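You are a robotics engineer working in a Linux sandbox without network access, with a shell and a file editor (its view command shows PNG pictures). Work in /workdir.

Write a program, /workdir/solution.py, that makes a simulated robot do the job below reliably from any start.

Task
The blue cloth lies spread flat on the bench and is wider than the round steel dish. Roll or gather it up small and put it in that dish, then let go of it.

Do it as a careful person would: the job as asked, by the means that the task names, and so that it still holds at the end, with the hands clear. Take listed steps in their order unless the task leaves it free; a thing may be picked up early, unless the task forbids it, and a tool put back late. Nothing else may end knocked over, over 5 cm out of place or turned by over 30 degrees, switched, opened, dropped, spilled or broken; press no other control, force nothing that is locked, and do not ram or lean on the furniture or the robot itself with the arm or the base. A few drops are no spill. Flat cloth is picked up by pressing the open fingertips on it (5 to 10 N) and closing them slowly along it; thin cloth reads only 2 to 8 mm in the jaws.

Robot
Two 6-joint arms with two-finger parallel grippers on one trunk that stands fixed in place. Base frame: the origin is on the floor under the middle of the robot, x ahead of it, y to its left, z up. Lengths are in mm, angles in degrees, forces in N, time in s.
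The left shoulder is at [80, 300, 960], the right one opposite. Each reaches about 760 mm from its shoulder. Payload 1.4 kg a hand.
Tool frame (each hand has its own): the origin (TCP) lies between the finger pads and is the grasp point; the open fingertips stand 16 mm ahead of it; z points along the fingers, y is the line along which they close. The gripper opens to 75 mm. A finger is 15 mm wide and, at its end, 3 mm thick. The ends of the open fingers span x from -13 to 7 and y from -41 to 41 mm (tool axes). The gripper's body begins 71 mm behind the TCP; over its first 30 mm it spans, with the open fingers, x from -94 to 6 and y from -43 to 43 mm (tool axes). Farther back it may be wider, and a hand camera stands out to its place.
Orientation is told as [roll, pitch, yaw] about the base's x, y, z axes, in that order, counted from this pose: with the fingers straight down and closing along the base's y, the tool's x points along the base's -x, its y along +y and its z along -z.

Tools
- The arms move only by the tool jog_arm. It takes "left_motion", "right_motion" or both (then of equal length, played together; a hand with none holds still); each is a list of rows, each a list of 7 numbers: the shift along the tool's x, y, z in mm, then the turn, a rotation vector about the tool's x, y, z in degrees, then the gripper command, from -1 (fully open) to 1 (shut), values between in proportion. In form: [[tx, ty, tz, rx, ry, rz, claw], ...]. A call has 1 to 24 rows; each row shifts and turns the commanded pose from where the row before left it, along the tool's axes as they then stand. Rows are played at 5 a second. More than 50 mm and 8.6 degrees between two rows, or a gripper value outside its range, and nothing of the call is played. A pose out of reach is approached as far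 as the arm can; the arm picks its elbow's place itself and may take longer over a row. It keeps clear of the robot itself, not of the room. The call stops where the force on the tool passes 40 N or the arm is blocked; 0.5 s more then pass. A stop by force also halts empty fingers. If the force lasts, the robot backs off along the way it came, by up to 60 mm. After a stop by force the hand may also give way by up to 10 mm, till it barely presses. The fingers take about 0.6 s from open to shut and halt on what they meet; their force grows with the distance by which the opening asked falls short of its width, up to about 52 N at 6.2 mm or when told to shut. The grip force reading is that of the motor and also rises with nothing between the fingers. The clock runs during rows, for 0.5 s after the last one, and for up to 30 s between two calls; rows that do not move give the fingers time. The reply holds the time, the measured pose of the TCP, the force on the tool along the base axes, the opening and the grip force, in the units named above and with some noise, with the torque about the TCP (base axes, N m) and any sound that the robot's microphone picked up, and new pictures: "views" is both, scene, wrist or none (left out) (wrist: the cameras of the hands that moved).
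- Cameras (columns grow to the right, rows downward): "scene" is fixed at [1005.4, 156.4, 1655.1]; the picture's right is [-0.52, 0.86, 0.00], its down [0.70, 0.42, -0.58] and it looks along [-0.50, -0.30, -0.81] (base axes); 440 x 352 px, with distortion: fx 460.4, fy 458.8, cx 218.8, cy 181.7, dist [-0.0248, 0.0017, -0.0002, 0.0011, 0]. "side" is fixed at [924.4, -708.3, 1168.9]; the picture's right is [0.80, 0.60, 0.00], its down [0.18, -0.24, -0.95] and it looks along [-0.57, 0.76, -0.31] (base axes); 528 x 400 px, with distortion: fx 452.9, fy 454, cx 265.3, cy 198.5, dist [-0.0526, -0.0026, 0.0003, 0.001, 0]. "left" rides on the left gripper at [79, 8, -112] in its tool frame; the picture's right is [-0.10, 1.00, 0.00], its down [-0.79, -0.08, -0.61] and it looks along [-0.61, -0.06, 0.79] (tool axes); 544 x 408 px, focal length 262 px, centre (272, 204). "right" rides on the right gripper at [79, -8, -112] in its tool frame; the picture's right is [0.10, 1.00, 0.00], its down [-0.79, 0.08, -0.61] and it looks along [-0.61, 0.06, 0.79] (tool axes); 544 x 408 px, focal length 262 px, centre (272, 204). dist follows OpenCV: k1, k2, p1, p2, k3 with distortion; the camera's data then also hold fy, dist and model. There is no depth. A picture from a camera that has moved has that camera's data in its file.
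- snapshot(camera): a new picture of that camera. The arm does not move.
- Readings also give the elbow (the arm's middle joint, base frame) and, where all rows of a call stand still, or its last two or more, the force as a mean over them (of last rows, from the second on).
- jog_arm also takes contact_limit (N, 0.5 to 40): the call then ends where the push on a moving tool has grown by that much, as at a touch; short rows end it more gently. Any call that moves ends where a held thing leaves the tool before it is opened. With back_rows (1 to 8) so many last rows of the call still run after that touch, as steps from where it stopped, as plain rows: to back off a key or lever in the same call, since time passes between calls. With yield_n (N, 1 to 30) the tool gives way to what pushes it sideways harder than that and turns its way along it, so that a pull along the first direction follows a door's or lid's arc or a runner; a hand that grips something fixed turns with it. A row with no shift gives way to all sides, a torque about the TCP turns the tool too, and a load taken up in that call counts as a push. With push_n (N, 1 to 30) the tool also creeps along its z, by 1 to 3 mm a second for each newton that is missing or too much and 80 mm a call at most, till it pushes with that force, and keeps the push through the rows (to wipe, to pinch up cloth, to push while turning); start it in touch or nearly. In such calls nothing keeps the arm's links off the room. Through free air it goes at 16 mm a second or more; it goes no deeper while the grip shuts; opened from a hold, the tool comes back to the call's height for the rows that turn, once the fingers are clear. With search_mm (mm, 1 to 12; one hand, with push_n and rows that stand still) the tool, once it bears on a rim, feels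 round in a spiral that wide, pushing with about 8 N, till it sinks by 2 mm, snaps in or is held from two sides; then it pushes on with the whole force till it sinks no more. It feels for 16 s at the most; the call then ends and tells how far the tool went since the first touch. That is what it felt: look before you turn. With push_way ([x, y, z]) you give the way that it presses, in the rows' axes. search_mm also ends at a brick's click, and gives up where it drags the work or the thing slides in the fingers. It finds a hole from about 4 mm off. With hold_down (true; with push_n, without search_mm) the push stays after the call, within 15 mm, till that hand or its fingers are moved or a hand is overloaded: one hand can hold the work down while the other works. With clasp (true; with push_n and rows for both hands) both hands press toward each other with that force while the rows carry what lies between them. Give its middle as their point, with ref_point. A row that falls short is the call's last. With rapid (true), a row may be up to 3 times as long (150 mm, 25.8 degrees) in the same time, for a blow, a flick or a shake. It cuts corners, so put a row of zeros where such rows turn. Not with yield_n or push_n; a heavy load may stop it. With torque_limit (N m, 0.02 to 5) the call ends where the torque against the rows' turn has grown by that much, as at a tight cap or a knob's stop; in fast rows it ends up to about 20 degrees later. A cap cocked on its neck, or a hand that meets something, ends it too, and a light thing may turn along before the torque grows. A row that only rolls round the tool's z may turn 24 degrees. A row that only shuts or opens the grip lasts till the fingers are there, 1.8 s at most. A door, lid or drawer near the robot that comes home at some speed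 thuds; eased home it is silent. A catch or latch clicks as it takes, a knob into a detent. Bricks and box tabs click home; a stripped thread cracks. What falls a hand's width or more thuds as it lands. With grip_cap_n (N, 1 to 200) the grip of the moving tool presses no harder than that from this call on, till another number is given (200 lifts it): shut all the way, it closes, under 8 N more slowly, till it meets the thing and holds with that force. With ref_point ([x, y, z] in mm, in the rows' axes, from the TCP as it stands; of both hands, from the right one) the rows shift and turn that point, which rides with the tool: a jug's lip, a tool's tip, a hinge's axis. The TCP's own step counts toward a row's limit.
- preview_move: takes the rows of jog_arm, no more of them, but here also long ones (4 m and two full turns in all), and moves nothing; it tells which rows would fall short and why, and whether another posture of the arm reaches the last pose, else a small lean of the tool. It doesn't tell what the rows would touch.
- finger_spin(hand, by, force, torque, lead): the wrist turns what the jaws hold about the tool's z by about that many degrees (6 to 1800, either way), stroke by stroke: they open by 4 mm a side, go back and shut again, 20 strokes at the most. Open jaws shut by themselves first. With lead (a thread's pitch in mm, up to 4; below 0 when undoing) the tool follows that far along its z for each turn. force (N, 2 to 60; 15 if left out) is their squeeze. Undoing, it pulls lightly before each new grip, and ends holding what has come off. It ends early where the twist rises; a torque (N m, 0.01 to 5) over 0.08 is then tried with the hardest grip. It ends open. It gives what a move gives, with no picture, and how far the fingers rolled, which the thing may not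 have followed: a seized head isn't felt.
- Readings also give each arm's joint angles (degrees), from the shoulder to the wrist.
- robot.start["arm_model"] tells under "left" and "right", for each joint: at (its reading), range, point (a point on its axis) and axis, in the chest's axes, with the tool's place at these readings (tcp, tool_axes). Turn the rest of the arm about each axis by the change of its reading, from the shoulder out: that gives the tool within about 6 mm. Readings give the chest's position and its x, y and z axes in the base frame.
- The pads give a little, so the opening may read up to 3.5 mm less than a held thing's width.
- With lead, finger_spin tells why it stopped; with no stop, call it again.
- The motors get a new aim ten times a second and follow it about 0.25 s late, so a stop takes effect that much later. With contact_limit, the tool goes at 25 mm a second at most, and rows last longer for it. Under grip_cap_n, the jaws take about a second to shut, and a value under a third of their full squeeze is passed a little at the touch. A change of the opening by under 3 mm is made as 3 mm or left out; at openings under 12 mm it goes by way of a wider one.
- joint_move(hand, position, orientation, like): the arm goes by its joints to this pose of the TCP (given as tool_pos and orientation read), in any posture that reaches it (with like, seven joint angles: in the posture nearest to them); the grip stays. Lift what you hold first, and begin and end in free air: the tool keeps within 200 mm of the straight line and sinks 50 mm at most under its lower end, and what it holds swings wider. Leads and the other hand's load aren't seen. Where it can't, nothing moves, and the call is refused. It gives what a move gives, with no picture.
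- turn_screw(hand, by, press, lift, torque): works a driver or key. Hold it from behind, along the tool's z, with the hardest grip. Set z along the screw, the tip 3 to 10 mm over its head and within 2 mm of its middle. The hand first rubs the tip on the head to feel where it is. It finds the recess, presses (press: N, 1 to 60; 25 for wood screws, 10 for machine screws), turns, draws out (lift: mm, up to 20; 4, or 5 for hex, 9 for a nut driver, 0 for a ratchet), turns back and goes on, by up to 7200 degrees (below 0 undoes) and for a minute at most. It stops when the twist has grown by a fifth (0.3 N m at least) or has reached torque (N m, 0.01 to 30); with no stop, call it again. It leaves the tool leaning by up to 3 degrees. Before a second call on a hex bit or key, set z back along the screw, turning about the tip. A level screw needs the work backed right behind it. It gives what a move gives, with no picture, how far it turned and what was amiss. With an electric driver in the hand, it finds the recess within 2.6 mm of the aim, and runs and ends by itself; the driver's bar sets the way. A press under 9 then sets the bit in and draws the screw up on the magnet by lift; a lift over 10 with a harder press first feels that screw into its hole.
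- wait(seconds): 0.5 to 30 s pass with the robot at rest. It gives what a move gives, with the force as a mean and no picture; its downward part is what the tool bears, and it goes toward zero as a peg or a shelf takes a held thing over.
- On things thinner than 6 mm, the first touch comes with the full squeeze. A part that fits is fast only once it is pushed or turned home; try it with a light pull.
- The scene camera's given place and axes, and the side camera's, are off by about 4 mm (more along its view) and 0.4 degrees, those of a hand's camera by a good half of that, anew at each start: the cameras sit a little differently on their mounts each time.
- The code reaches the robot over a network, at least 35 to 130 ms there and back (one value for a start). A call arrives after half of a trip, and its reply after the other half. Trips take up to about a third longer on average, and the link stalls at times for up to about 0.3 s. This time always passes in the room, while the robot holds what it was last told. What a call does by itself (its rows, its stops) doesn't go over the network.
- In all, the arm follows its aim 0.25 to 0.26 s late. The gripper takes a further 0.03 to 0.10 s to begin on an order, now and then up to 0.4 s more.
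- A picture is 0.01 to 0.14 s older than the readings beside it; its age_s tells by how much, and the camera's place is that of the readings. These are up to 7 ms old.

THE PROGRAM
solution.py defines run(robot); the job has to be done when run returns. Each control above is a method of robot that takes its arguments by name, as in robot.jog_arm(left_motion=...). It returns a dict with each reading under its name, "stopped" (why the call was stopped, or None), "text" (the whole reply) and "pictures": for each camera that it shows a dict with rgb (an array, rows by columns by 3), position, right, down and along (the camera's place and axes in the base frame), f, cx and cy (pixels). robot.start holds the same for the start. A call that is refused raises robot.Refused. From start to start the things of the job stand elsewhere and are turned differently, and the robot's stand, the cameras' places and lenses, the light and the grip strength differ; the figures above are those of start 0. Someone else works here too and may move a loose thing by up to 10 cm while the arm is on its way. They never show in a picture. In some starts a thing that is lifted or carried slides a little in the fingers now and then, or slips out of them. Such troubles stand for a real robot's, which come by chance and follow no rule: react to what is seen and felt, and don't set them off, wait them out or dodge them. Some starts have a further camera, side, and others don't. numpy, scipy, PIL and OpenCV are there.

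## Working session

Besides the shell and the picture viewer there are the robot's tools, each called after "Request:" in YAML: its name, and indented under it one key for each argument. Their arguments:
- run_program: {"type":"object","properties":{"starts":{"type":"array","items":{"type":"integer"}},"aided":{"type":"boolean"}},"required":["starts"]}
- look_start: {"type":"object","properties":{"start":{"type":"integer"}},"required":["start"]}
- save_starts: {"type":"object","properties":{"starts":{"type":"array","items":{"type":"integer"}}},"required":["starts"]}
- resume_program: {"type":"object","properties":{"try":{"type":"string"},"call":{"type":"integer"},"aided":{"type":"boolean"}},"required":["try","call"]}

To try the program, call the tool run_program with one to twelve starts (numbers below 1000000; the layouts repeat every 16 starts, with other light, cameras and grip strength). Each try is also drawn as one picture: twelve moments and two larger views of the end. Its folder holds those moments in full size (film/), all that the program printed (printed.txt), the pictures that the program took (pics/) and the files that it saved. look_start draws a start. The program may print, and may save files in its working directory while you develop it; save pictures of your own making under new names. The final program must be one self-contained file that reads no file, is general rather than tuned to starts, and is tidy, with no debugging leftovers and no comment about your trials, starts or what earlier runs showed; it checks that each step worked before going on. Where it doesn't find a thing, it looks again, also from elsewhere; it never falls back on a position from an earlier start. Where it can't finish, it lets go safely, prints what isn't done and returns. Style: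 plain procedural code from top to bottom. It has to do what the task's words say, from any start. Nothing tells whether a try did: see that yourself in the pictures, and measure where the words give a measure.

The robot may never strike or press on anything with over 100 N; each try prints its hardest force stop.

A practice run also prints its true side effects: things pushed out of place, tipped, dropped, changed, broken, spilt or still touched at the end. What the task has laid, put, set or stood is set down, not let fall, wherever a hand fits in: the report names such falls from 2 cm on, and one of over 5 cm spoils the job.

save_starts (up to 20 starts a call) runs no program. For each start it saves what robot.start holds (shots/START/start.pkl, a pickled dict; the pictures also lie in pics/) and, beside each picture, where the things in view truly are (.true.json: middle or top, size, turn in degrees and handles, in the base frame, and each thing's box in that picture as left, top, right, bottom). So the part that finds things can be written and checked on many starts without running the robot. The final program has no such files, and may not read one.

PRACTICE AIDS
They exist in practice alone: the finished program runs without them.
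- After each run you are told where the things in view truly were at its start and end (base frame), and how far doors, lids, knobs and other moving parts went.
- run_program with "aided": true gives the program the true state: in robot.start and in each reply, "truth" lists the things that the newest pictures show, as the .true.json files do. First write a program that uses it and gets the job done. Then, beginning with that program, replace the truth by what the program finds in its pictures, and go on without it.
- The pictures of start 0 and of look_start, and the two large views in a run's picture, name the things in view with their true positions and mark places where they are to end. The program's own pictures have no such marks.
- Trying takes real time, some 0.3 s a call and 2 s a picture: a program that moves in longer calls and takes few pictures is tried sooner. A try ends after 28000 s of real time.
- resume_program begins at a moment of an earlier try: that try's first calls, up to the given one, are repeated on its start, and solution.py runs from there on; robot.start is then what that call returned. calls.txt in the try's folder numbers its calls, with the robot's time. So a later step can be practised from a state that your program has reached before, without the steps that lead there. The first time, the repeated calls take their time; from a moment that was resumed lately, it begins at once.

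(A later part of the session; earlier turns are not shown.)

View /workdir/m_side.png

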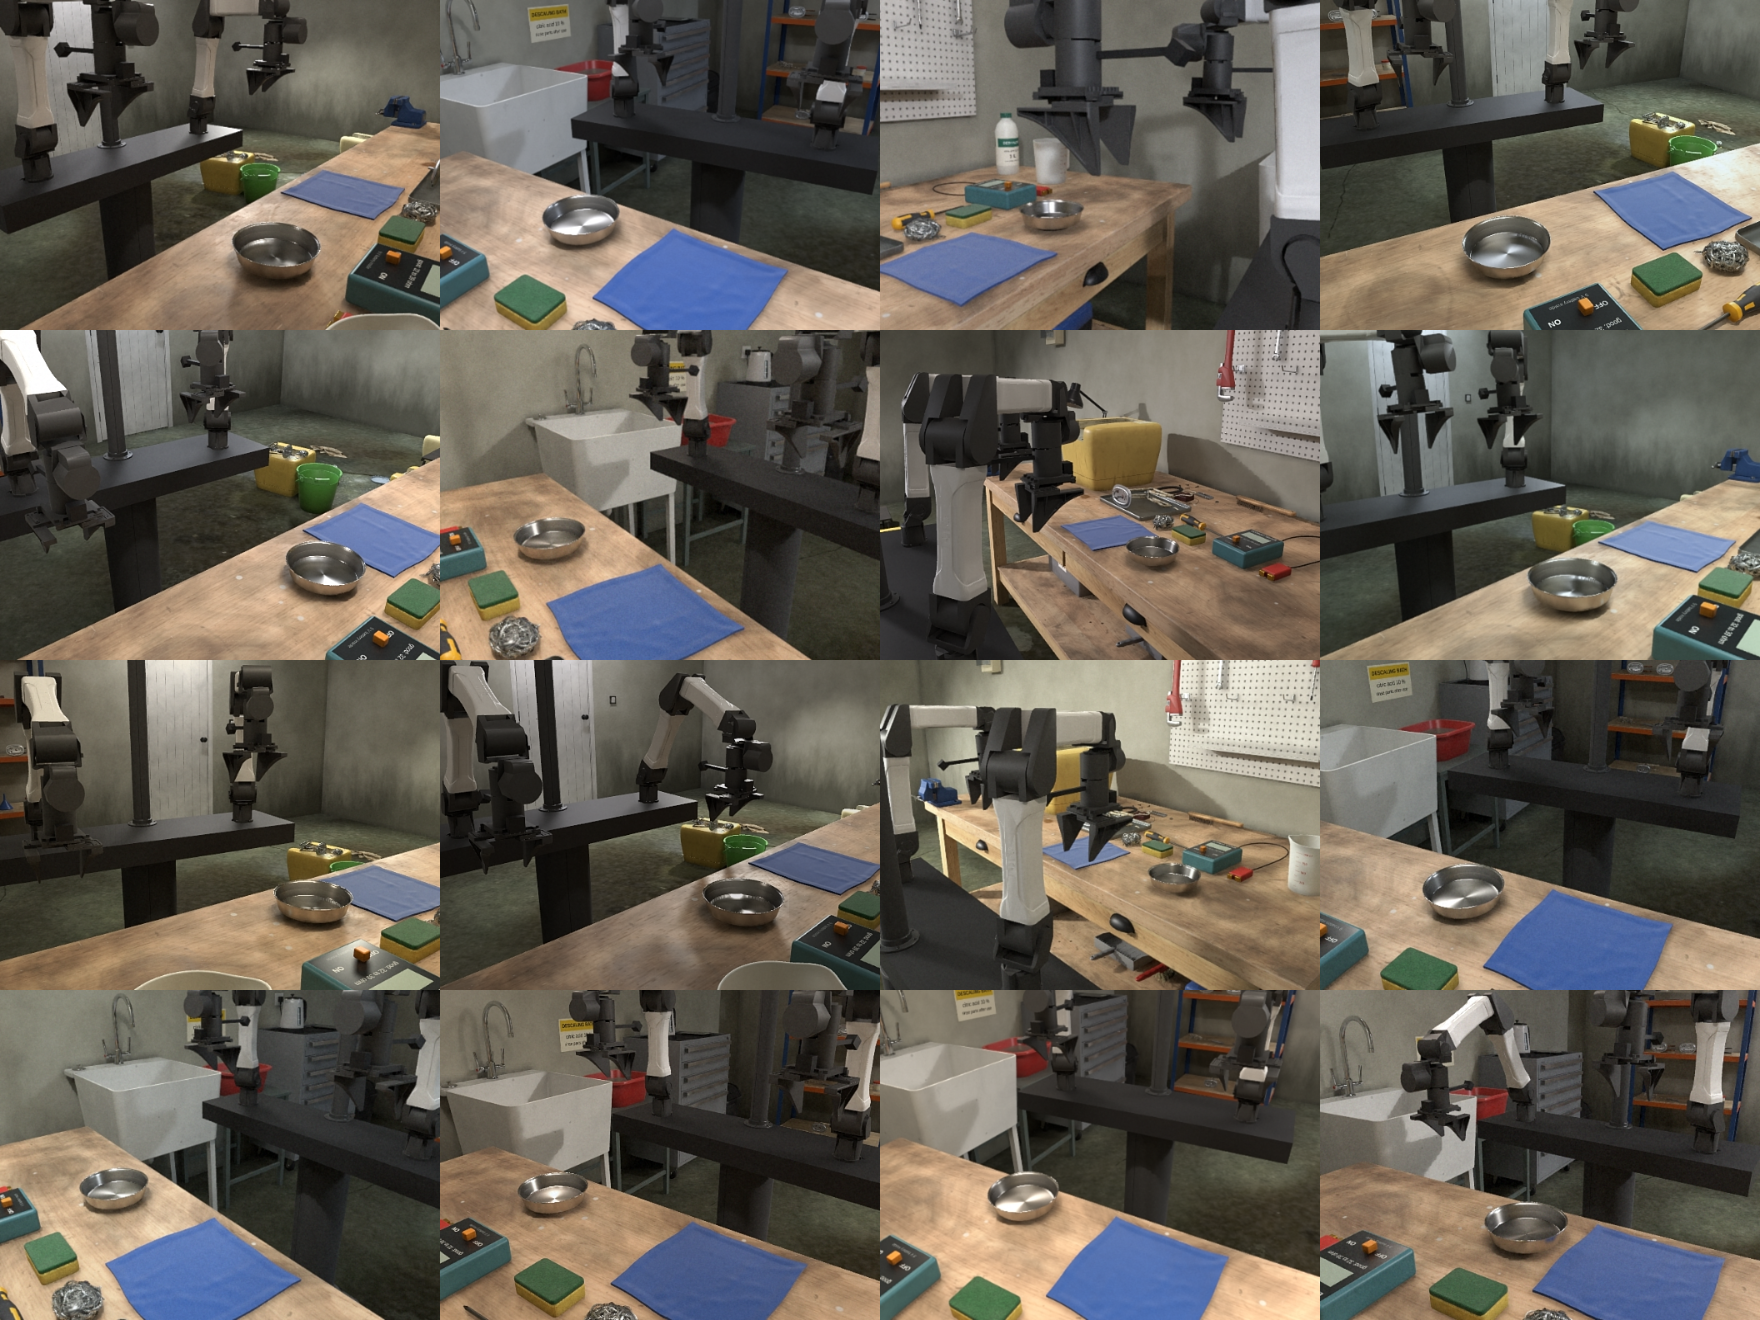

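View /workdir/m_left.png

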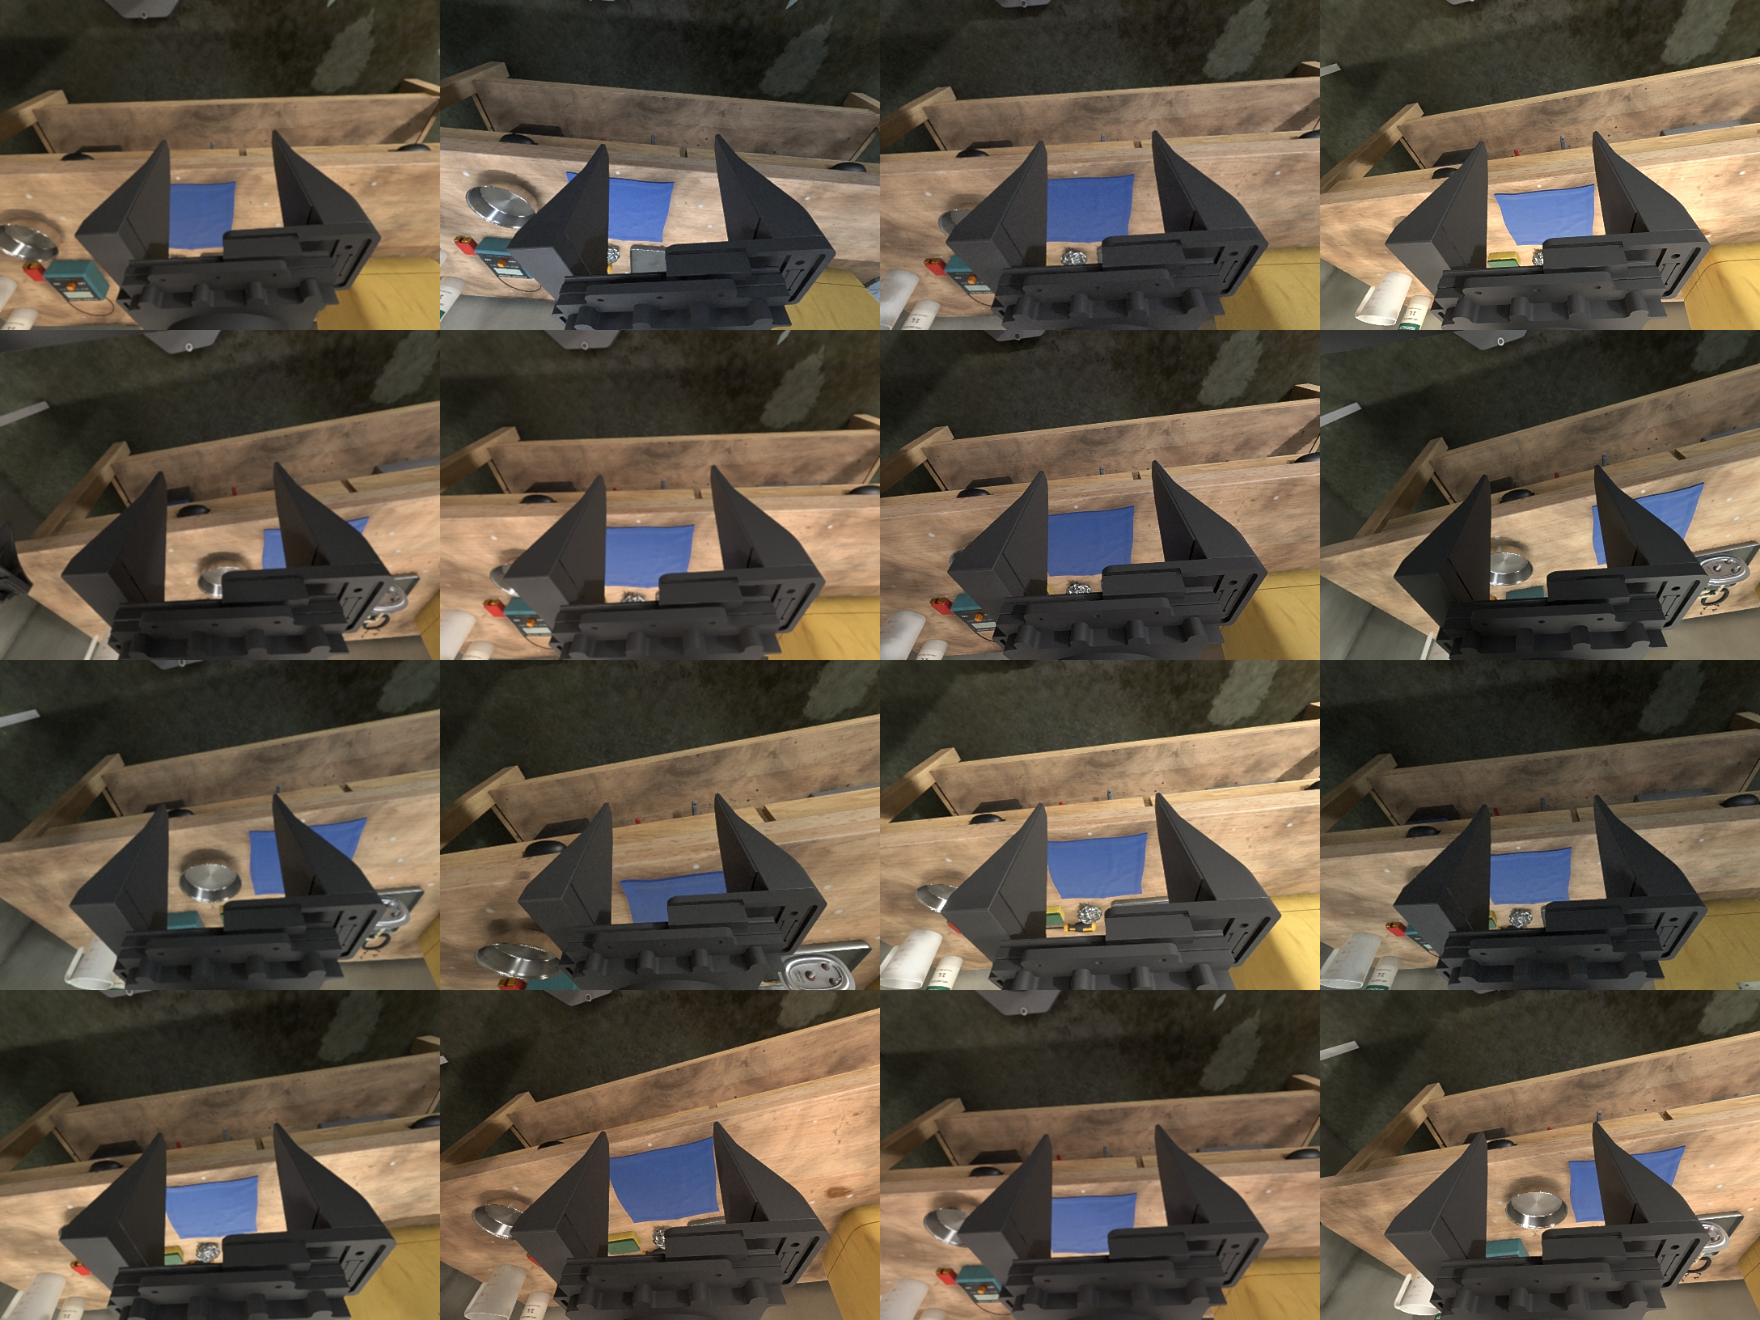

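```bash
mkdir -p /workdir/dev; cd /workdir; cat > dev/kin.py <<'EOF'
import numpy as np, pickle
from scipy.spatial.transform import Rotation as Rot
from scipy.optimize import least_squares
def fk(m, q, chest):
    R=np.eye(3); t=np.zeros(3)
    for a,p,q0,qi in zip(m['axis'],m['point'],m['at'],q):
        a=np.array(a,float); n=np.linalg.norm(a)
        if n<0.5: continue
        r=Rot.from_rotvec(a/n*np.radians(qi-q0)).as_matrix(); p=np.array(p)
        t=t+R@(p-r@p); R=R@r
    return R@np.array(m['tcp'])+t+chest, R@np.array(m['tool_axes']).T
DOWN=np.diag([-1.,1,-1])
def ori(heading,tilt,spin=0):
    return (Rot.from_euler('z',heading,degrees=True)*Rot.from_euler('y',-tilt,degrees=True)).as_matrix()@DOWN@Rot.from_euler('z',spin,degrees=True).as_matrix()
def ik(m,p,R,chest,q0=None):
    idx=[0,1,3,4,5,6]
    lo=np.array(m['range'])[idx,0]; hi=np.array(m['range'])[idx,1]
    def f(x):
        q=np.zeros(7); q[idx]=x
        pp,RR=fk(m,q,chest)
        return np.r_[pp-p,200*Rot.from_matrix(RR@R.T).as_rotvec()]
    x0=np.array([0,50,100,50,90,0.]) if q0 is None else np.array(q0)[idx]
    r=least_squares(f,np.clip(x0,lo+.1,hi-.1),bounds=(lo,hi))
    return r.x,np.linalg.norm(r.fun)
if __name__=='__main__':
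    s=pickle.load(open('shots/0/start.pkl','rb'))
    m=s['arm_model']['left']; ch=np.array(s['chest position'])
    s9=pickle.load(open('shots/9/start.pkl','rb'))
    print(fk(m,s9['left_joint angles'],ch)[0], s9['left_tool_pos'], s9['left_joint angles'],s9['left_orientation'])
    for z in (815,870,950,1020,1100):
        out=[]
        for tilt in (0,10,20,30,40,50,60,70,80):
            ok=[r for r in range(300,800,10) if ik(m,np.array([60+r,300,z]),ori(0,tilt),ch)[1]<1]
            out.append(f"{tilt}:{ok[0] if ok else None}-{ok[-1] if ok else None}")
        print(z,' '.join(out))
    for r in (450,500,550,600,630): print(r, ik(m,np.array([60+r,300,815]),ori(0,30),ch))
EOF
python3 dev/kin.py
```

```text
[398.16461074 299.75448265 885.35663924] [398.4, 300.3, 885.4] [-0.1, 26.7, 0.0, 93.2, 59.8, 89.7, -0.2] [-0.3, -0.4, -0.1]
815 0:300-480 10:300-520 20:300-560 30:300-610 40:300-650 50:300-690 60:300-720 70:340-740 80:460-760
870 0:300-460 10:300-510 20:300-550 30:300-600 40:300-640 50:300-680 60:300-710 70:310-740 80:370-760
950 0:300-410 10:300-470 20:300-520 30:300-570 40:300-610 50:300-660 60:300-700 70:300-730 80:300-760
1020 0:300-310 10:300-410 20:300-480 30:300-530 40:300-580 50:300-630 60:300-670 70:300-710 80:300-740
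1100 0:None-None 10:None-None 20:300-370 30:300-460 40:300-520 50:300-570 60:300-620 70:300-670 80:300-710
450 (array([-1.67325400e-02,  3.15542846e+01,  1.05916640e+02,  1.25315011e+01,
        8.99905272e+01, -1.46742026e-02]), np.float64(1.1705547790066904e-12))
500 (array([-1.46901388e-02,  4.09796564e+01,  8.97339061e+01,  1.92888628e+01,
        8.99915484e+01, -1.29054717e-02]), np.float64(3.319560442928695e-13))
550 (array([-1.30521728e-02,  5.19761489e+01,  6.97123988e+01,  2.83138775e+01,
        8.99923674e+01, -1.14869840e-02]), np.float64(3.2774415701930226e-13))
600 (array([-1.17093354e-02,  6.86863613e+01,  3.75680589e+01,  4.37480048e+01,
        8.99930388e+01, -1.03240792e-02]), np.float64(4.1315583484704447e-13))
630 (array([-1.09954517e-02,  8.11056642e+01,  1.37541162e+01,  5.25411548e+01,
        8.99935456e+01, -8.80010289e-03]), np.float64(11.86732008815102))
```

```bash
cd /workdir; cat > dev/lib.py <<'EOF'
import numpy as np, cv2, pickle
from scipy.spatial.transform import Rotation as Rot
from scipy.optimize import least_squares
DOWN=np.diag([-1.,1,-1])
def ori(heading,tilt,spin=0):
    return (Rot.from_euler('z',heading,degrees=True)*Rot.from_euler('y',-tilt,degrees=True)).as_matrix()@DOWN@Rot.from_euler('z',spin,degrees=True).as_matrix()
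def pose(r,h):
    return np.array(r[h+'_tool_pos'],float), Rot.from_euler('xyz',r[h+'_orientation'],degrees=True).as_matrix()@DOWN
def show(tag,r,h):
    print(tag,'t',r['clock'],'pos',r[h+'_tool_pos'],'ori',r[h+'_orientation'],'F',r[h+'_ft_force'],'gap',r[h+'_finger_gap'],'gf',r[h+'_grasp_force'],'stop',r['stopped'])
def truth(r,name):
    for t in r.get('truth',[]):
        if name in t['name']: return t
def rows_to(p0,R0,p1,R1,claw,step=30,turn=6,n=None):
    rv=Rot.from_matrix(R0.T@R1).as_rotvec()
    if n is None: n=max(1,int(np.ceil(np.linalg.norm(p1-p0)/step)),int(np.ceil(np.degrees(np.linalg.norm(rv))/turn)))
    rows=[];R=R0
    for i in range(n):
        rows.append([*(R.T@(p1-p0)/n),*np.degrees(rv/n),claw]); R=R@Rot.from_rotvec(rv/n).as_matrix()
    return [[float(x) for x in r] for r in rows]
class Arm:
    def __init__(s,robot,h,r=None):
        s.robot=robot;s.h=h;s.r=r or robot.start;s.claw=-1.
        s.base=np.array([60,300 if h=='left' else -300.])
    def heading(s,p): return np.degrees(np.arctan2(p[1]-s.base[1],p[0]-s.base[0]))
    def radial(s,p): return np.linalg.norm(np.array(p[:2])-s.base)
    def jog(s,rows,tag='',**k):
        for i in range(0,len(rows),24):
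            s.r=s.robot.jog_arm(**{s.h+'_motion':rows[i:i+24]},**k)
            if s.r['stopped']: break
        show(tag,s.r,s.h); return s.r
    def go(s,p,R=None,step=30,turn=6,tag='',**k):
        p0,R0=pose(s.r,s.h)
        if R is None:R=R0
        print('  aim',np.round(p,1),np.round(Rot.from_matrix(R@DOWN).as_euler('xyz',degrees=True),1))
        return s.jog(rows_to(p0,R0,np.array(p,float),R,s.claw,step,turn),tag,**k)
    @property
    def p(s): return pose(s.r,s.h)[0]
    @property
    def R(s): return pose(s.r,s.h)[1]
def snap(robot,cams=('scene','side')):
    for c in cams:
        try: r=robot.snapshot(camera=c)
        except robot.Refused as e: print(e); continue
    t=truth(r,'cloth'); print('   cloth',t)
    return r
EOF
cat > dev/e1.py <<'EOF'
def run(robot):
    s=robot.start
    print(s['truth'])
    c=np.array(truth(s,'cloth')['centre']); d=np.array(truth(s,'dish')['centre'])
    A=Arm(robot,'left')
    R=ori(A.heading(c),30)
    r=A.go([c[0],c[1],900],R,tag='above',views='both')
    print(r['text'])
    A.jog([[0,0,0,0,0,0,-1]],'zero')
    A.jog([[0,0,0,0,0,0,-1]],'zero')
    A.go([c[0],c[1],835],R,tag='near')
    A.jog([[0,0,0,0,0,0,-1]],'zero')
    r=A.go([c[0],c[1],795],R,step=4,tag='touch',contact_limit=5)
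    print(r['text'])
    snap(robot,('side','left'))
    w=[float(x) for x in A.R.T@[0,0,-1]]
    r=A.jog([[0,0,0,0,0,0,-1]]*3+[[0,0,0,0,0,0,float(k)] for k in np.linspace(-1,1,14)]+[[0,0,0,0,0,0,1]]*2,'pinch',push_n=7,push_way=w)
    print(r['text'])
    A.claw=1
    snap(robot,('side','left'))
    p=A.p; p[2]+=80
    A.go(p,ori(A.heading(c),32),step=15,tag='lift')
    snap(robot,('side',))
    p[2]=1030
    A.go(p,ori(A.heading(c),45),step=15,tag='lift')
    snap(robot,('side','scene','left'))
    R=ori(A.heading(d),62)
    A.go([d[0],d[1],1040],R,step=20,tag='over')
    snap(robot,('side','scene'))
    for z,t in ((980,56),(930,52),(890,48),(860,46)):
        A.go([d[0],d[1],z],ori(A.heading(d),t),step=10,tag='down')
        snap(robot,('side',))
    A.claw=-1
    A.jog([[0,0,0,0,0,0,-1]]*3,'open')
    A.jog([[0,0,-20,0,0,0,-1]]*6,'back')
    snap(robot,('side','scene','left'))
EOF
cat dev/lib.py dev/e1.py > solution.py
```

```text
(no output)
```

Request:
run_program:
  starts: [1]
  aided: true

```text
start 1: the program ran to its end; ended at 36 s after 33 calls; force stops 0; side effects: none; picture: runs/002_start1/film.png
truly, at the start (base frame, mm): microfibre cloth middle [646.0, 172.0, 803.0], its own corners [[541.0, 307.0, 803.0], [509.0, 76.0, 804.0], [744.0, 42.0, 803.0], [775.0, 274.0, 803.0]], 100% lying open; steel parts dish middle [589.0, -87.0, 821.0], turned 122.0 degrees
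truly, at the end (base frame, mm): microfibre cloth middle [600.0, -83.0, 841.0], its own corners [[586.0, -36.0, 817.0], [570.0, -97.0, 817.0], [603.0, -59.0, 816.0], [646.0, -71.0, 816.0]], 28% lying open; steel parts dish middle [589.0, -87.0, 821.0], turned 122.0 degrees; sponge middle [807.0, -26.0, 816.0]; tester switch middle [814.0, -197.0, 858.0], slid to 0.0 (shut 0.0, open 22.0); bench steel scourer middle [825.0, 105.0, 818.0]; element tester middle [858.0, -213.0, 825.0], turned -97.0 degrees; right bench drawer middle [789.0, -142.0, 656.0], slid to 0.0 (shut 0.0, open 605.0); cross-head screwdriver middle [907.0, -6.0, 812.0], turned -95.0 degrees; test probe middle [811.0, -334.0, 811.0], turned 173.0 degrees
truly, parts that move: tester switch slides from 0 (shut) to 22 (open) mm: 0 at the start, 0 to 0 on the way, 0 at the end; right bench drawer slides from 0 (shut) to 605 (open) mm: 0 at the start, 0 to 0 on the way, 0 at the end
 878.0], [603.0, -62.0, 911.0], [639.0, -52.0, 927.0]], 'lies_open': 0.2}
  aim [589. -87. 980.] [  0.  -56.  -36.2]
down t 26.6 pos [589.9, -88.7, 986.3] ori [0.8, -56.7, -37.1] F [-3.2, 1.4, 0.8] gap 2.7 gf 57.0 stop None
   cloth {'name': 'microfibre cloth', 'centre': [596.0, -89.0, 898.0], 'corners': [[671.0, -106.0, 902.0], [593.0, -9.0, 890.0], [539.0, -67.0, 845.0], [602.0, -164.0, 870.0]], 'top_z': 981.0, 'own_corners': [[593.0, -44.0, 817.0], [561.0, -94.0, 816.0], [607.0, -69.0, 831.0], [645.0, -66.0, 846.0]], 'lies_open': 0.24}
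  aim [589. -87. 930.] [  0.  -52.  -36.2]
down t 28.6 pos [588.3, -86.9, 932.1] ori [0.7, -52.1, -36.9] F [2.9, -2.6, 2.2] gap 2.7 gf 57.4 stop None
   cloth {'name': 'microfibre cloth', 'centre': [600.0, -84.0, 854.0], 'corners': [[681.0, -93.0, 855.0], [606.0, -12.0, 850.0], [528.0, -75.0, 828.0], [599.0, -151.0, 834.0]], 'top_z': 924.0, 'own_corners': [[586.0, -39.0, 817.0], [571.0, -95.0, 817.0], [603.0, -61.0, 816.0], [646.0, -71.0, 816.0]], 'lies_open': 0.28}
  aim [589. -87. 890.] [  0.  -48.  -36.2]
down t 30.4 pos [590.8, -89.5, 891.8] ori [-0.3, -48.5, -36.0] F [-11.8, 9.1, -1.0] gap 2.7 gf 57.4 stop None
   cloth {'name': 'microfibre cloth', 'centre': [603.0, -83.0, 843.0], 'corners': [[683.0, -92.0, 848.0], [606.0, -13.0, 850.0], [529.0, -74.0, 829.0], [603.0, -151.0, 836.0]], 'top_z': 894.0, 'own_corners': [[586.0, -38.0, 817.0], [570.0, -97.0, 817.0], [603.0, -61.0, 816.0], [646.0, -71.0, 816.0]], 'lies_open': 0.28}
  aim [589. -87. 860.] [  0.  -46.  -36.2]
down t 31.9 pos [589.9, -87.7, 867.0] ori [-0.4, -46.8, -35.9] F [-0.3, 0.4, 2.6] gap 2.7 gf 56.4 stop None
   cloth {'name': 'microfibre cloth', 'centre': [603.0, -83.0, 838.0], 'corners': [[673.0, -111.0, 859.0], [606.0, -15.0, 850.0], [539.0, -48.0, 836.0], [547.0, -131.0, 832.0]], 'top_z': 883.0, 'own_corners': [[586.0, -39.0, 817.0], [571.0, -97.0, 817.0], [603.0, -61.0, 816.0], [646.0, -71.0, 816.0]], 'lies_open': 0.27}
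open t 33.6 pos [588.7, -86.9, 859.6] ori [-0.2, -45.6, -36.5] F [0.0, -0.9, 0.7] gap 74.9 gf 0.1 stop None
back t 35.5 pos [519.7, -35.4, 931.4] ori [-0.2, -44.6, -36.5] F [6.0, -4.0, 0.2] gap 74.9 gf 0.2 stop None
   cloth {'name': 'microfibre cloth', 'centre': [600.0, -83.0, 841.0], 'corners': [[679.0, -102.0, 859.0], [600.0, -9.0, 853.0], [538.0, -48.0, 835.0], [545.0, -132.0, 834.0]], 'top_z': 889.0, 'own_corners': [[586.0, -36.0, 817.0], [570.0, -97.0, 817.0], [603.0, -59.0, 816.0], [646.0, -71.0, 816.0]], 'lies_open': 0.28}
```

View /workdir/runs/002_start1/film.png

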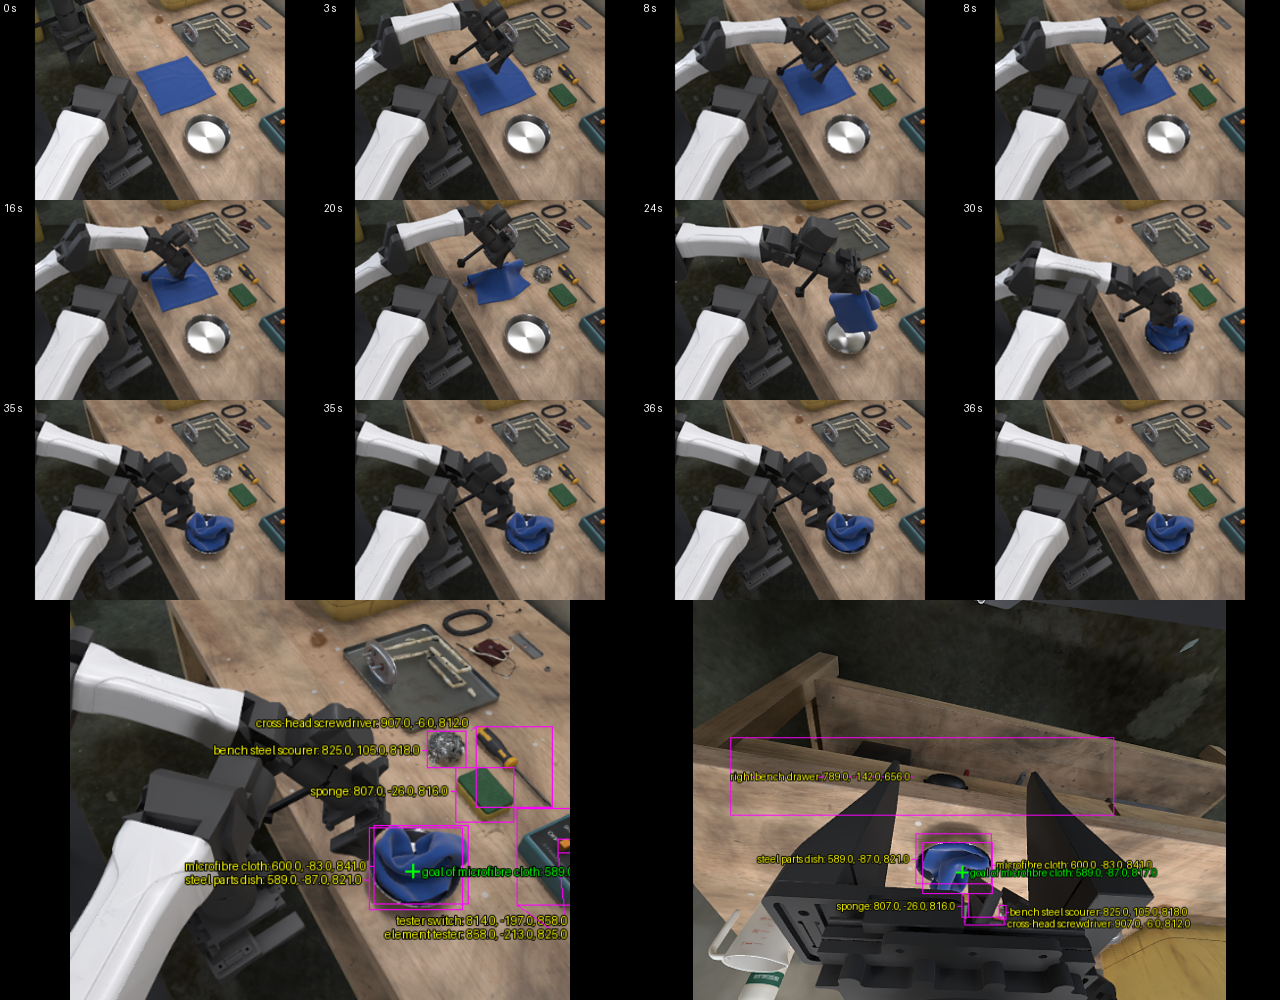

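```bash
cd /workdir; ls runs/002_start1 runs/002_start1/*/; cat runs/002_start1/printed.txt | cut -c1-420; cat runs/002_start1/calls.txt | cut -c1-200
```

```text
runs/002_start1:
calls.txt
film
film.png
pics
printed.txt
solution.py

runs/002_start1/film/:
00_0s.png
01_3s.png
02_8s.png
03_8s.png
04_16s.png
05_20s.png
06_24s.png
07_30s.png
08_35s.png
09_35s.png
10_36s.png
11_36s.png

runs/002_start1/pics/:
000_left.json
000_left.png
000_right.json
000_right.png
000_scene.json
000_scene.png
000_side.json
000_side.png
001_left.json
001_left.png
001_scene.json
001_scene.png
007_side.json
007_side.png
009_left.json
009_left.png
012_side.json
012_side.png
013_left.json
013_left.png
015_side.json
015_side.png
017_side.json
017_side.png
018_scene.json
018_scene.png
019_left.json
019_left.png
021_side.json
021_side.png
022_scene.json
022_scene.png
024_side.json
024_side.png
026_side.json
026_side.png
029_side.json
029_side.png
031_side.json
031_side.png
035_side.json
035_side.png
036_scene.json
036_scene.png
037_left.json
037_left.png
[{'name': 'microfibre cloth', 'centre': [646.0, 172.0, 803.0], 'corners': [[775.0, 274.0, 803.0], [541.0, 307.0, 803.0], [509.0, 76.0, 804.0], [744.0, 42.0, 803.0]], 'top_z': 805.0, 'own_corners': [[541.0, 307.0, 803.0], [509.0, 76.0, 804.0], [744.0, 42.0, 803.0], [775.0, 274.0, 803.0]], 'lies_open': 1.0}, {'name': 'steel parts dish', 'centre': [589.0, -87.0, 821.0], 'size': [150.0, 146.0, 42.0], 'yaw': 122.0, 'tilt'
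  aim [646. 172. 900.] [  0.  -30.  -12.3]
above t 3.4 pos [626.4, 178.9, 905.0] ori [-0.4, -28.2, -11.1] F [6.6, -0.9, -0.1] gap 74.9 gf 0.1 stop None
clock: 3.4
left_tool_pos: [626.4, 178.9, 905.0]
left_orientation: [-0.4, -28.2, -11.1]
left_ft_force: [6.6, -0.9, -0.1]
left_moment: [0.04, 0.08, 0.03]
left_finger_gap: 74.9
left_grasp_force: 0.1
left_joint angles: [12.0, 67.3, 0.0, 18.9, 65.5, 90.1, 0.8]
left_elbow: [318.1, 245.0, 1062.0]
left hand out of reach, approached as far as the arm can: row 13 (row 13: the arm can't take that pose from this posture; short by 21.0 mm and 2.0 degrees)
right_tool_pos: [239.5, -127.1, 1032.9]
right_orientation: [-0.2, 0.8, 0.2]
right_ft_force: [-0.5, 0.3, 0.4]
right_moment: [0.02, 0.01, 0.0]
right_finger_gap: 74.9
right_grasp_force: 0.0
right_joint angles: [37.5, 4.0, 0.0, 88.5, 88.2, 89.7, 37.4]
right_elbow: [90.0, -277.2, 1223.0]
left joints allow a turn about the tool's z of: [20.0, -20.0]
chest position: [-0.1, 0.1, 960.0]
chest axes: [[1.0, 0.0, 0.0], [0.0, 1.0, 0.0], [0.0, 0.0, 1.0]]
zero t 4.2 pos [624.8, 179.1, 901.0] ori [-0.3, -27.6, -11.1] F [3.6, -0.5, -1.0] gap 74.9 gf 0.0 stop None
zero t 5.1 pos [624.8, 179.1, 901.0] ori [-0.3, -27.6, -11.1] F [3.4, -0.5, -0.9] gap 74.9 gf 0.0 stop None
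  aim [646. 172. 835.] [  0.  -30.  -12.3]
near t 6.3 pos [647.4, 172.4, 846.4] ori [0.2, -30.9, -12.5] F [-1.1, 0.4, 0.5] gap 74.9 gf 0.1 stop None
zero t 7.2 pos [647.3, 172.3, 846.3] ori [0.2, -30.9, -12.5] F [-6.8, 1.3, 0.4] gap 74.9 gf 0.2 stop None
  aim [646. 172. 795.] [  0.  -30.  -12.3]
touch t 8.4 pos [649.1, 172.5, 849.6] ori [0.4, -31.3, -12.6] F [0.2, 0.6, 0.4] gap 74.9 gf 0.1 stop stopped in row 3 (left hand): the force on the tool changed by as much as was asked; the commanded pose now lies on the row's line, as far along as the tool got
clock: 8.4
left_tool_pos: [649.1, 172.5, 849.6]
left_orientation: [0.4, -31.3, -12.6]
left_ft_force: [0.2, 0.6, 0.4]
left_moment: [-0.02, 0.02, 0.0]
left_finger_gap: 74.9
left_grasp_force: 0.1
left_joint angles: [12.3, 67.5, 0.0, 32.5, 48.8, 90.2, -0.2]
left_elbow: [318.0, 244.0, 1061.0]
right_tool_pos: [239.6, -127.1, 1032.9]
right_orientation: [-0.2, 0.8, 0.1]
right_ft_force: [-0.1, -0.5, 0.2]
right_moment: [-0.03, 0.02, 0.01]
right_finger_gap: 74.9
right_grasp_force: 0.0
right_joint angles: [37.5, 4.0, 0.0, 88.5, 88.2, 89.7, 37.4]
right_elbow: [90.0, -277.2, 1223.0]
left joints allow a turn about the tool's z of: [120.0, -120.0]
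chest position: [-0.1, 0.1, 960.0]
chest axes: [[1.0, 0.0, 0.0], [0.0, 1.0, 0.0], [0.0, 0.0, 1.0]]
stopped in row 3 (left hand): the force on the tool changed by as much as was asked; the commanded pose now lies on the row's line, as far along as the tool got
   cloth {'name': 'microfibre cloth', 'centre': [646.0, 172.0, 803.0], 'corners': [[775.0, 274.0, 803.0], [541.0, 307.0, 803.0], [509.0, 76.0, 804.0], [744.0, 42.0, 803.0]], 'top_z': 805.0, 'own_corners': [[541.0, 307.0, 803.0], [509.0, 76.0, 804.0], [744.0, 42.0, 803.0], [775.0, 274.0, 803.0]], 'lies_open': 1.0}
pinch t 15.9 pos [667.3, 167.4, 817.9] ori [0.4, -36.2, -12.9] F [-1.4, 1.1, 7.2] gap 2.7 gf 57.2 stop None
clock: 15.9
left_tool_pos: [667.3, 167.4, 817.9]
left_orientation: [0.4, -36.2, -12.9]
left_ft_force: [-1.4, 1.1, 7.2]
left_mean force: [0.95, -0.09, 4.6]
left_moment: [0.02, 0.02, 0.01]
left_finger_gap: 2.7
left_grasp_force: 57.2
left_joint angles: [12.4, 67.5, 0.0, 41.6, 34.7, 90.1, -0.4]
left_elbow: [318.1, 242.9, 1060.9]
right_tool_pos: [239.6, -127.1, 1032.9]
right_orientation: [-0.2, 0.8, 0.1]
right_ft_force: [-0.9, 0.1, 0.3]
right_mean force: [0.05, 0.1, 0.06]
right_moment: [0.0, -0.03, 0.02]
right_finger_gap: 74.9
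right_grasp_force: 0.1
right_joint angles: [37.5, 4.0, 0.0, 88.5, 88.2, 89.7, 37.4]
right_elbow: [90.0, -277.2, 1223.0]
left joints allow a turn about the tool's z of: [120.0, -120.0]
chest position: [-0.2, 0.1, 960.0]
chest axes: [[1.0, 0.0, 0.0002], [0.0, 1.0, 0.0], [-0.0002, 0.0, 1.0]]
   cloth {'name': 'microfibre cloth', 'centre': [660.0, 168.0, 804.0], 'corners': [[782.0, 269.0, 803.0], [558.0, 292.0, 803.0], [523.0, 84.0, 804.0], [750.0, 38.0, 803.0]], 'top_z': 831.0, 'own_corners': [[558.0, 292.0, 803.0], [523.0, 84.0, 804.0], [750.0, 38.0, 803.0], [782.0, 269.0, 803.0]], 'lies_open': 0.94}
  aim [667.3 167.4 897.9] [  0.  -32.  -12.3]
lift t 17.6 pos [654.2, 170.3, 821.7] ori [0.2, -29.8, -12.8] F [8.9, -2.4, -0.8] gap 2.7 gf 56.6 stop None
   cloth {'name': 'microfibre cloth', 'centre': [651.0, 169.0, 804.0], 'corners': [[772.0, 270.0, 803.0], [552.0, 300.0, 803.0], [518.0, 77.0, 804.0], [748.0, 45.0, 803.0]], 'top_z': 818.0, 'own_corners': [[552.0, 300.0, 803.0], [518.0, 77.0, 804.0], [748.0, 45.0, 803.0], [772.0, 270.0, 803.0]], 'lies_open': 0.95}
  aim [ 667.3  167.4 1030. ] [  0.  -45.  -12.3]
lift t 19.8 pos [653.2, 172.1, 891.6] ori [0.2, -33.3, -12.5] F [1.3, 0.5, -3.9] gap 2.7 gf 57.1 stop None
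   cloth {'name': 'microfibre cloth', 'centre': [651.0, 172.0, 829.0], 'corners': [[758.0, 94.0, 803.0], [756.0, 246.0, 803.0], [529.0, 237.0, 803.0], [531.0, 120.0, 804.0]], 'top_z': 885.0, 'own_corners': [[529.0, 237.0, 803.0], [531.0, 120.0, 804.0], [758.0, 94.0, 803.0], [756.0, 246.0, 803.0]], 'lies_open': 0.61}
  aim [ 589.  -87. 1040.] [  0.  -62.  -36.2]
over t 23.9 pos [584.7, -84.9, 1063.1] ori [0.4, -64.0, -35.7] F [-3.2, 1.9, -0.9] gap 2.7 gf 57.1 stop None
   cloth {'name': 'microfibre cloth', 'centre': [597.0, -84.0, 976.0], 'corners': [[668.0, -91.0, 983.0], [577.0, -2.0, 968.0], [553.0, -67.0, 916.0], [605.0, -162.0, 949.0]], 'top_z': 1060.0, 'own_corners': [[589.0, -37.0, 894.0], [567.0, -94.0, 878.0], [603.0, -62.0, 911.0], [639.0, -52.0, 927.0]], 'lies_open': 0.2}
  aim [589. -87. 980.] [  0.  -56.  -36.2]
down t 26.6 pos [589.9, -88.7, 986.3] ori [0.8, -56.7, -37.1] F [-3.2, 1.4, 0.8] gap 2.7 gf 57.0 stop None
   cloth {'name': 'microfibre cloth', 'centre': [596.0, -89.0, 898.0], 'corners': [[671.0, -106.0, 902.0], [593.0, -9.0, 890.0], [539.0, -67.0, 845.0], [602.0, -164.0, 870.0]], 'top_z': 981.0, 'own_corners': [[593.0, -44.0, 817.0], [561.0, -94.0, 816.0], [607.0, -69.0, 831.0], [645.0, -66.0, 846.0]], 'lies_open': 0.24}
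  aim [589. -87. 930.] [  0.  -52.  -36.2]
down t 28.6 pos [588.3, -86.9, 932.1] ori [0.7, -52.1, -36.9] F [2.9, -2.6, 2.2] gap 2.7 gf 57.4 stop None
   cloth {'name': 'microfibre cloth', 'centre': [600.0, -84.0, 854.0], 'corners': [[681.0, -93.0, 855.0], [606.0, -12.0, 850.0], [528.0, -75.0, 828.0], [599.0, -151.0, 834.0]], 'top_z': 924.0, 'own_corners': [[586.0, -39.0, 817.0], [571.0, -95.0, 817.0], [603.0, -61.0, 816.0], [646.0, -71.0, 816.0]], 'lies_open': 0.28}
  aim [589. -87. 890.] [  0.  -48.  -36.2]
down t 30.4 pos [590.8, -89.5, 891.8] ori [-0.3, -48.5, -36.0] F [-11.8, 9.1, -1.0] gap 2.7 gf 57.4 stop None
   cloth {'name': 'microfibre cloth', 'centre': [603.0, -83.0, 843.0], 'corners': [[683.0, -92.0, 848.0], [606.0, -13.0, 850.0], [529.0, -74.0, 829.0], [603.0, -151.0, 836.0]], 'top_z': 894.0, 'own_corners': [[586.0, -38.0, 817.0], [570.0, -97.0, 817.0], [603.0, -61.0, 816.0], [646.0, -71.0, 816.0]], 'lies_open': 0.28}
  aim [589. -87. 860.] [  0.  -46.  -36.2]
down t 31.9 pos [589.9, -87.7, 867.0] ori [-0.4, -46.8, -35.9] F [-0.3, 0.4, 2.6] gap 2.7 gf 56.4 stop None
   cloth {'name': 'microfibre cloth', 'centre': [603.0, -83.0, 838.0], 'corners': [[673.0, -111.0, 859.0], [606.0, -15.0, 850.0], [539.0, -48.0, 836.0], [547.0, -131.0, 832.0]], 'top_z': 883.0, 'own_corners': [[586.0, -39.0, 817.0], [571.0, -97.0, 817.0], [603.0, -61.0, 816.0], [646.0, -71.0, 816.0]], 'lies_open': 0.27}
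open t 33.6 pos [588.7, -86.9, 859.6] ori [-0.2, -45.6, -36.5] F [0.0, -0.9, 0.7] gap 74.9 gf 0.1 stop None
back t 35.5 pos [519.7, -35.4, 931.4] ori [-0.2, -44.6, -36.5] F [6.0, -4.0, 0.2] gap 74.9 gf 0.2 stop None
   cloth {'name': 'microfibre cloth', 'centre': [600.0, -83.0, 841.0], 'corners': [[679.0, -102.0, 859.0], [600.0, -9.0, 853.0], [538.0, -48.0, 835.0], [545.0, -132.0, 834.0]], 'top_z': 889.0, 'own_corners': [[586.0, -36.0, 817.0], [570.0, -97.0, 817.0], [603.0, -59.0, 816.0], [646.0, -71.0, 816.0]], 'lies_open': 0.28}
1 3.4 s jog_arm
2 4.2 s jog_arm
3 5.1 s jog_arm
4 6.3 s jog_arm
5 7.2 s jog_arm
6 8.4 s jog_arm
7 8.5 s snapshot
8 8.6 s snapshot
9 15.9 s jog_arm
10 16.0 s snapshot
11 16.1 s snapshot
12 17.6 s jog_arm
13 17.8 s snapshot
14 19.8 s jog_arm
15 19.9 s snapshot
16 20.0 s snapshot
17 20.1 s snapshot
18 23.9 s jog_arm
19 24.1 s snapshot
20 24.2 s snapshot
21 26.6 s jog_arm
22 26.7 s snapshot
23 28.6 s jog_arm
24 28.8 s snapshot
25 30.4 s jog_arm
26 30.5 s snapshot
27 31.9 s jog_arm
28 32.0 s snapshot
29 33.6 s jog_arm
30 35.5 s jog_arm
31 35.6 s snapshot
32 35.7 s snapshot
33 35.9 s snapshot
```

```bash
cd /workdir; cat > dev/mont.py <<'EOF'
import sys,glob,cv2,numpy as np,os
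def mont(files,out,cols=4,w=440):
    ims=[]
    for f in files:
        im=cv2.imread(f); im=cv2.resize(im,(w,int(w*0.76)),interpolation=cv2.INTER_AREA if w<im.shape[1] else cv2.INTER_CUBIC)
        cv2.putText(im,os.path.basename(f)[:-4],(3,14),0,.5,(0,255,255),1); ims.append(im)
    while len(ims)%cols: ims.append(np.zeros_like(ims[0]))
    cv2.imwrite(out,np.vstack([np.hstack(ims[i:i+cols]) for i in range(0,len(ims),cols)]))
if __name__=='__main__':
    d=sys.argv[1]; pat=sys.argv[2].split(',')
    fs=sorted(f for p in pat for f in glob.glob(f'{d}/pics/*{p}*.png'))
    cols=int(sys.argv[3]) if len(sys.argv)>3 else 4
    w=int(sys.argv[4]) if len(sys.argv)>4 else 440
    if len(sys.argv)>5: fs=eval('fs['+sys.argv[5]+']')
    mont(fs,'/workdir/m.png',cols,w)
EOF
python3 dev/mont.py runs/002_start1 side,left 4 440
```

```text
(no output)
```

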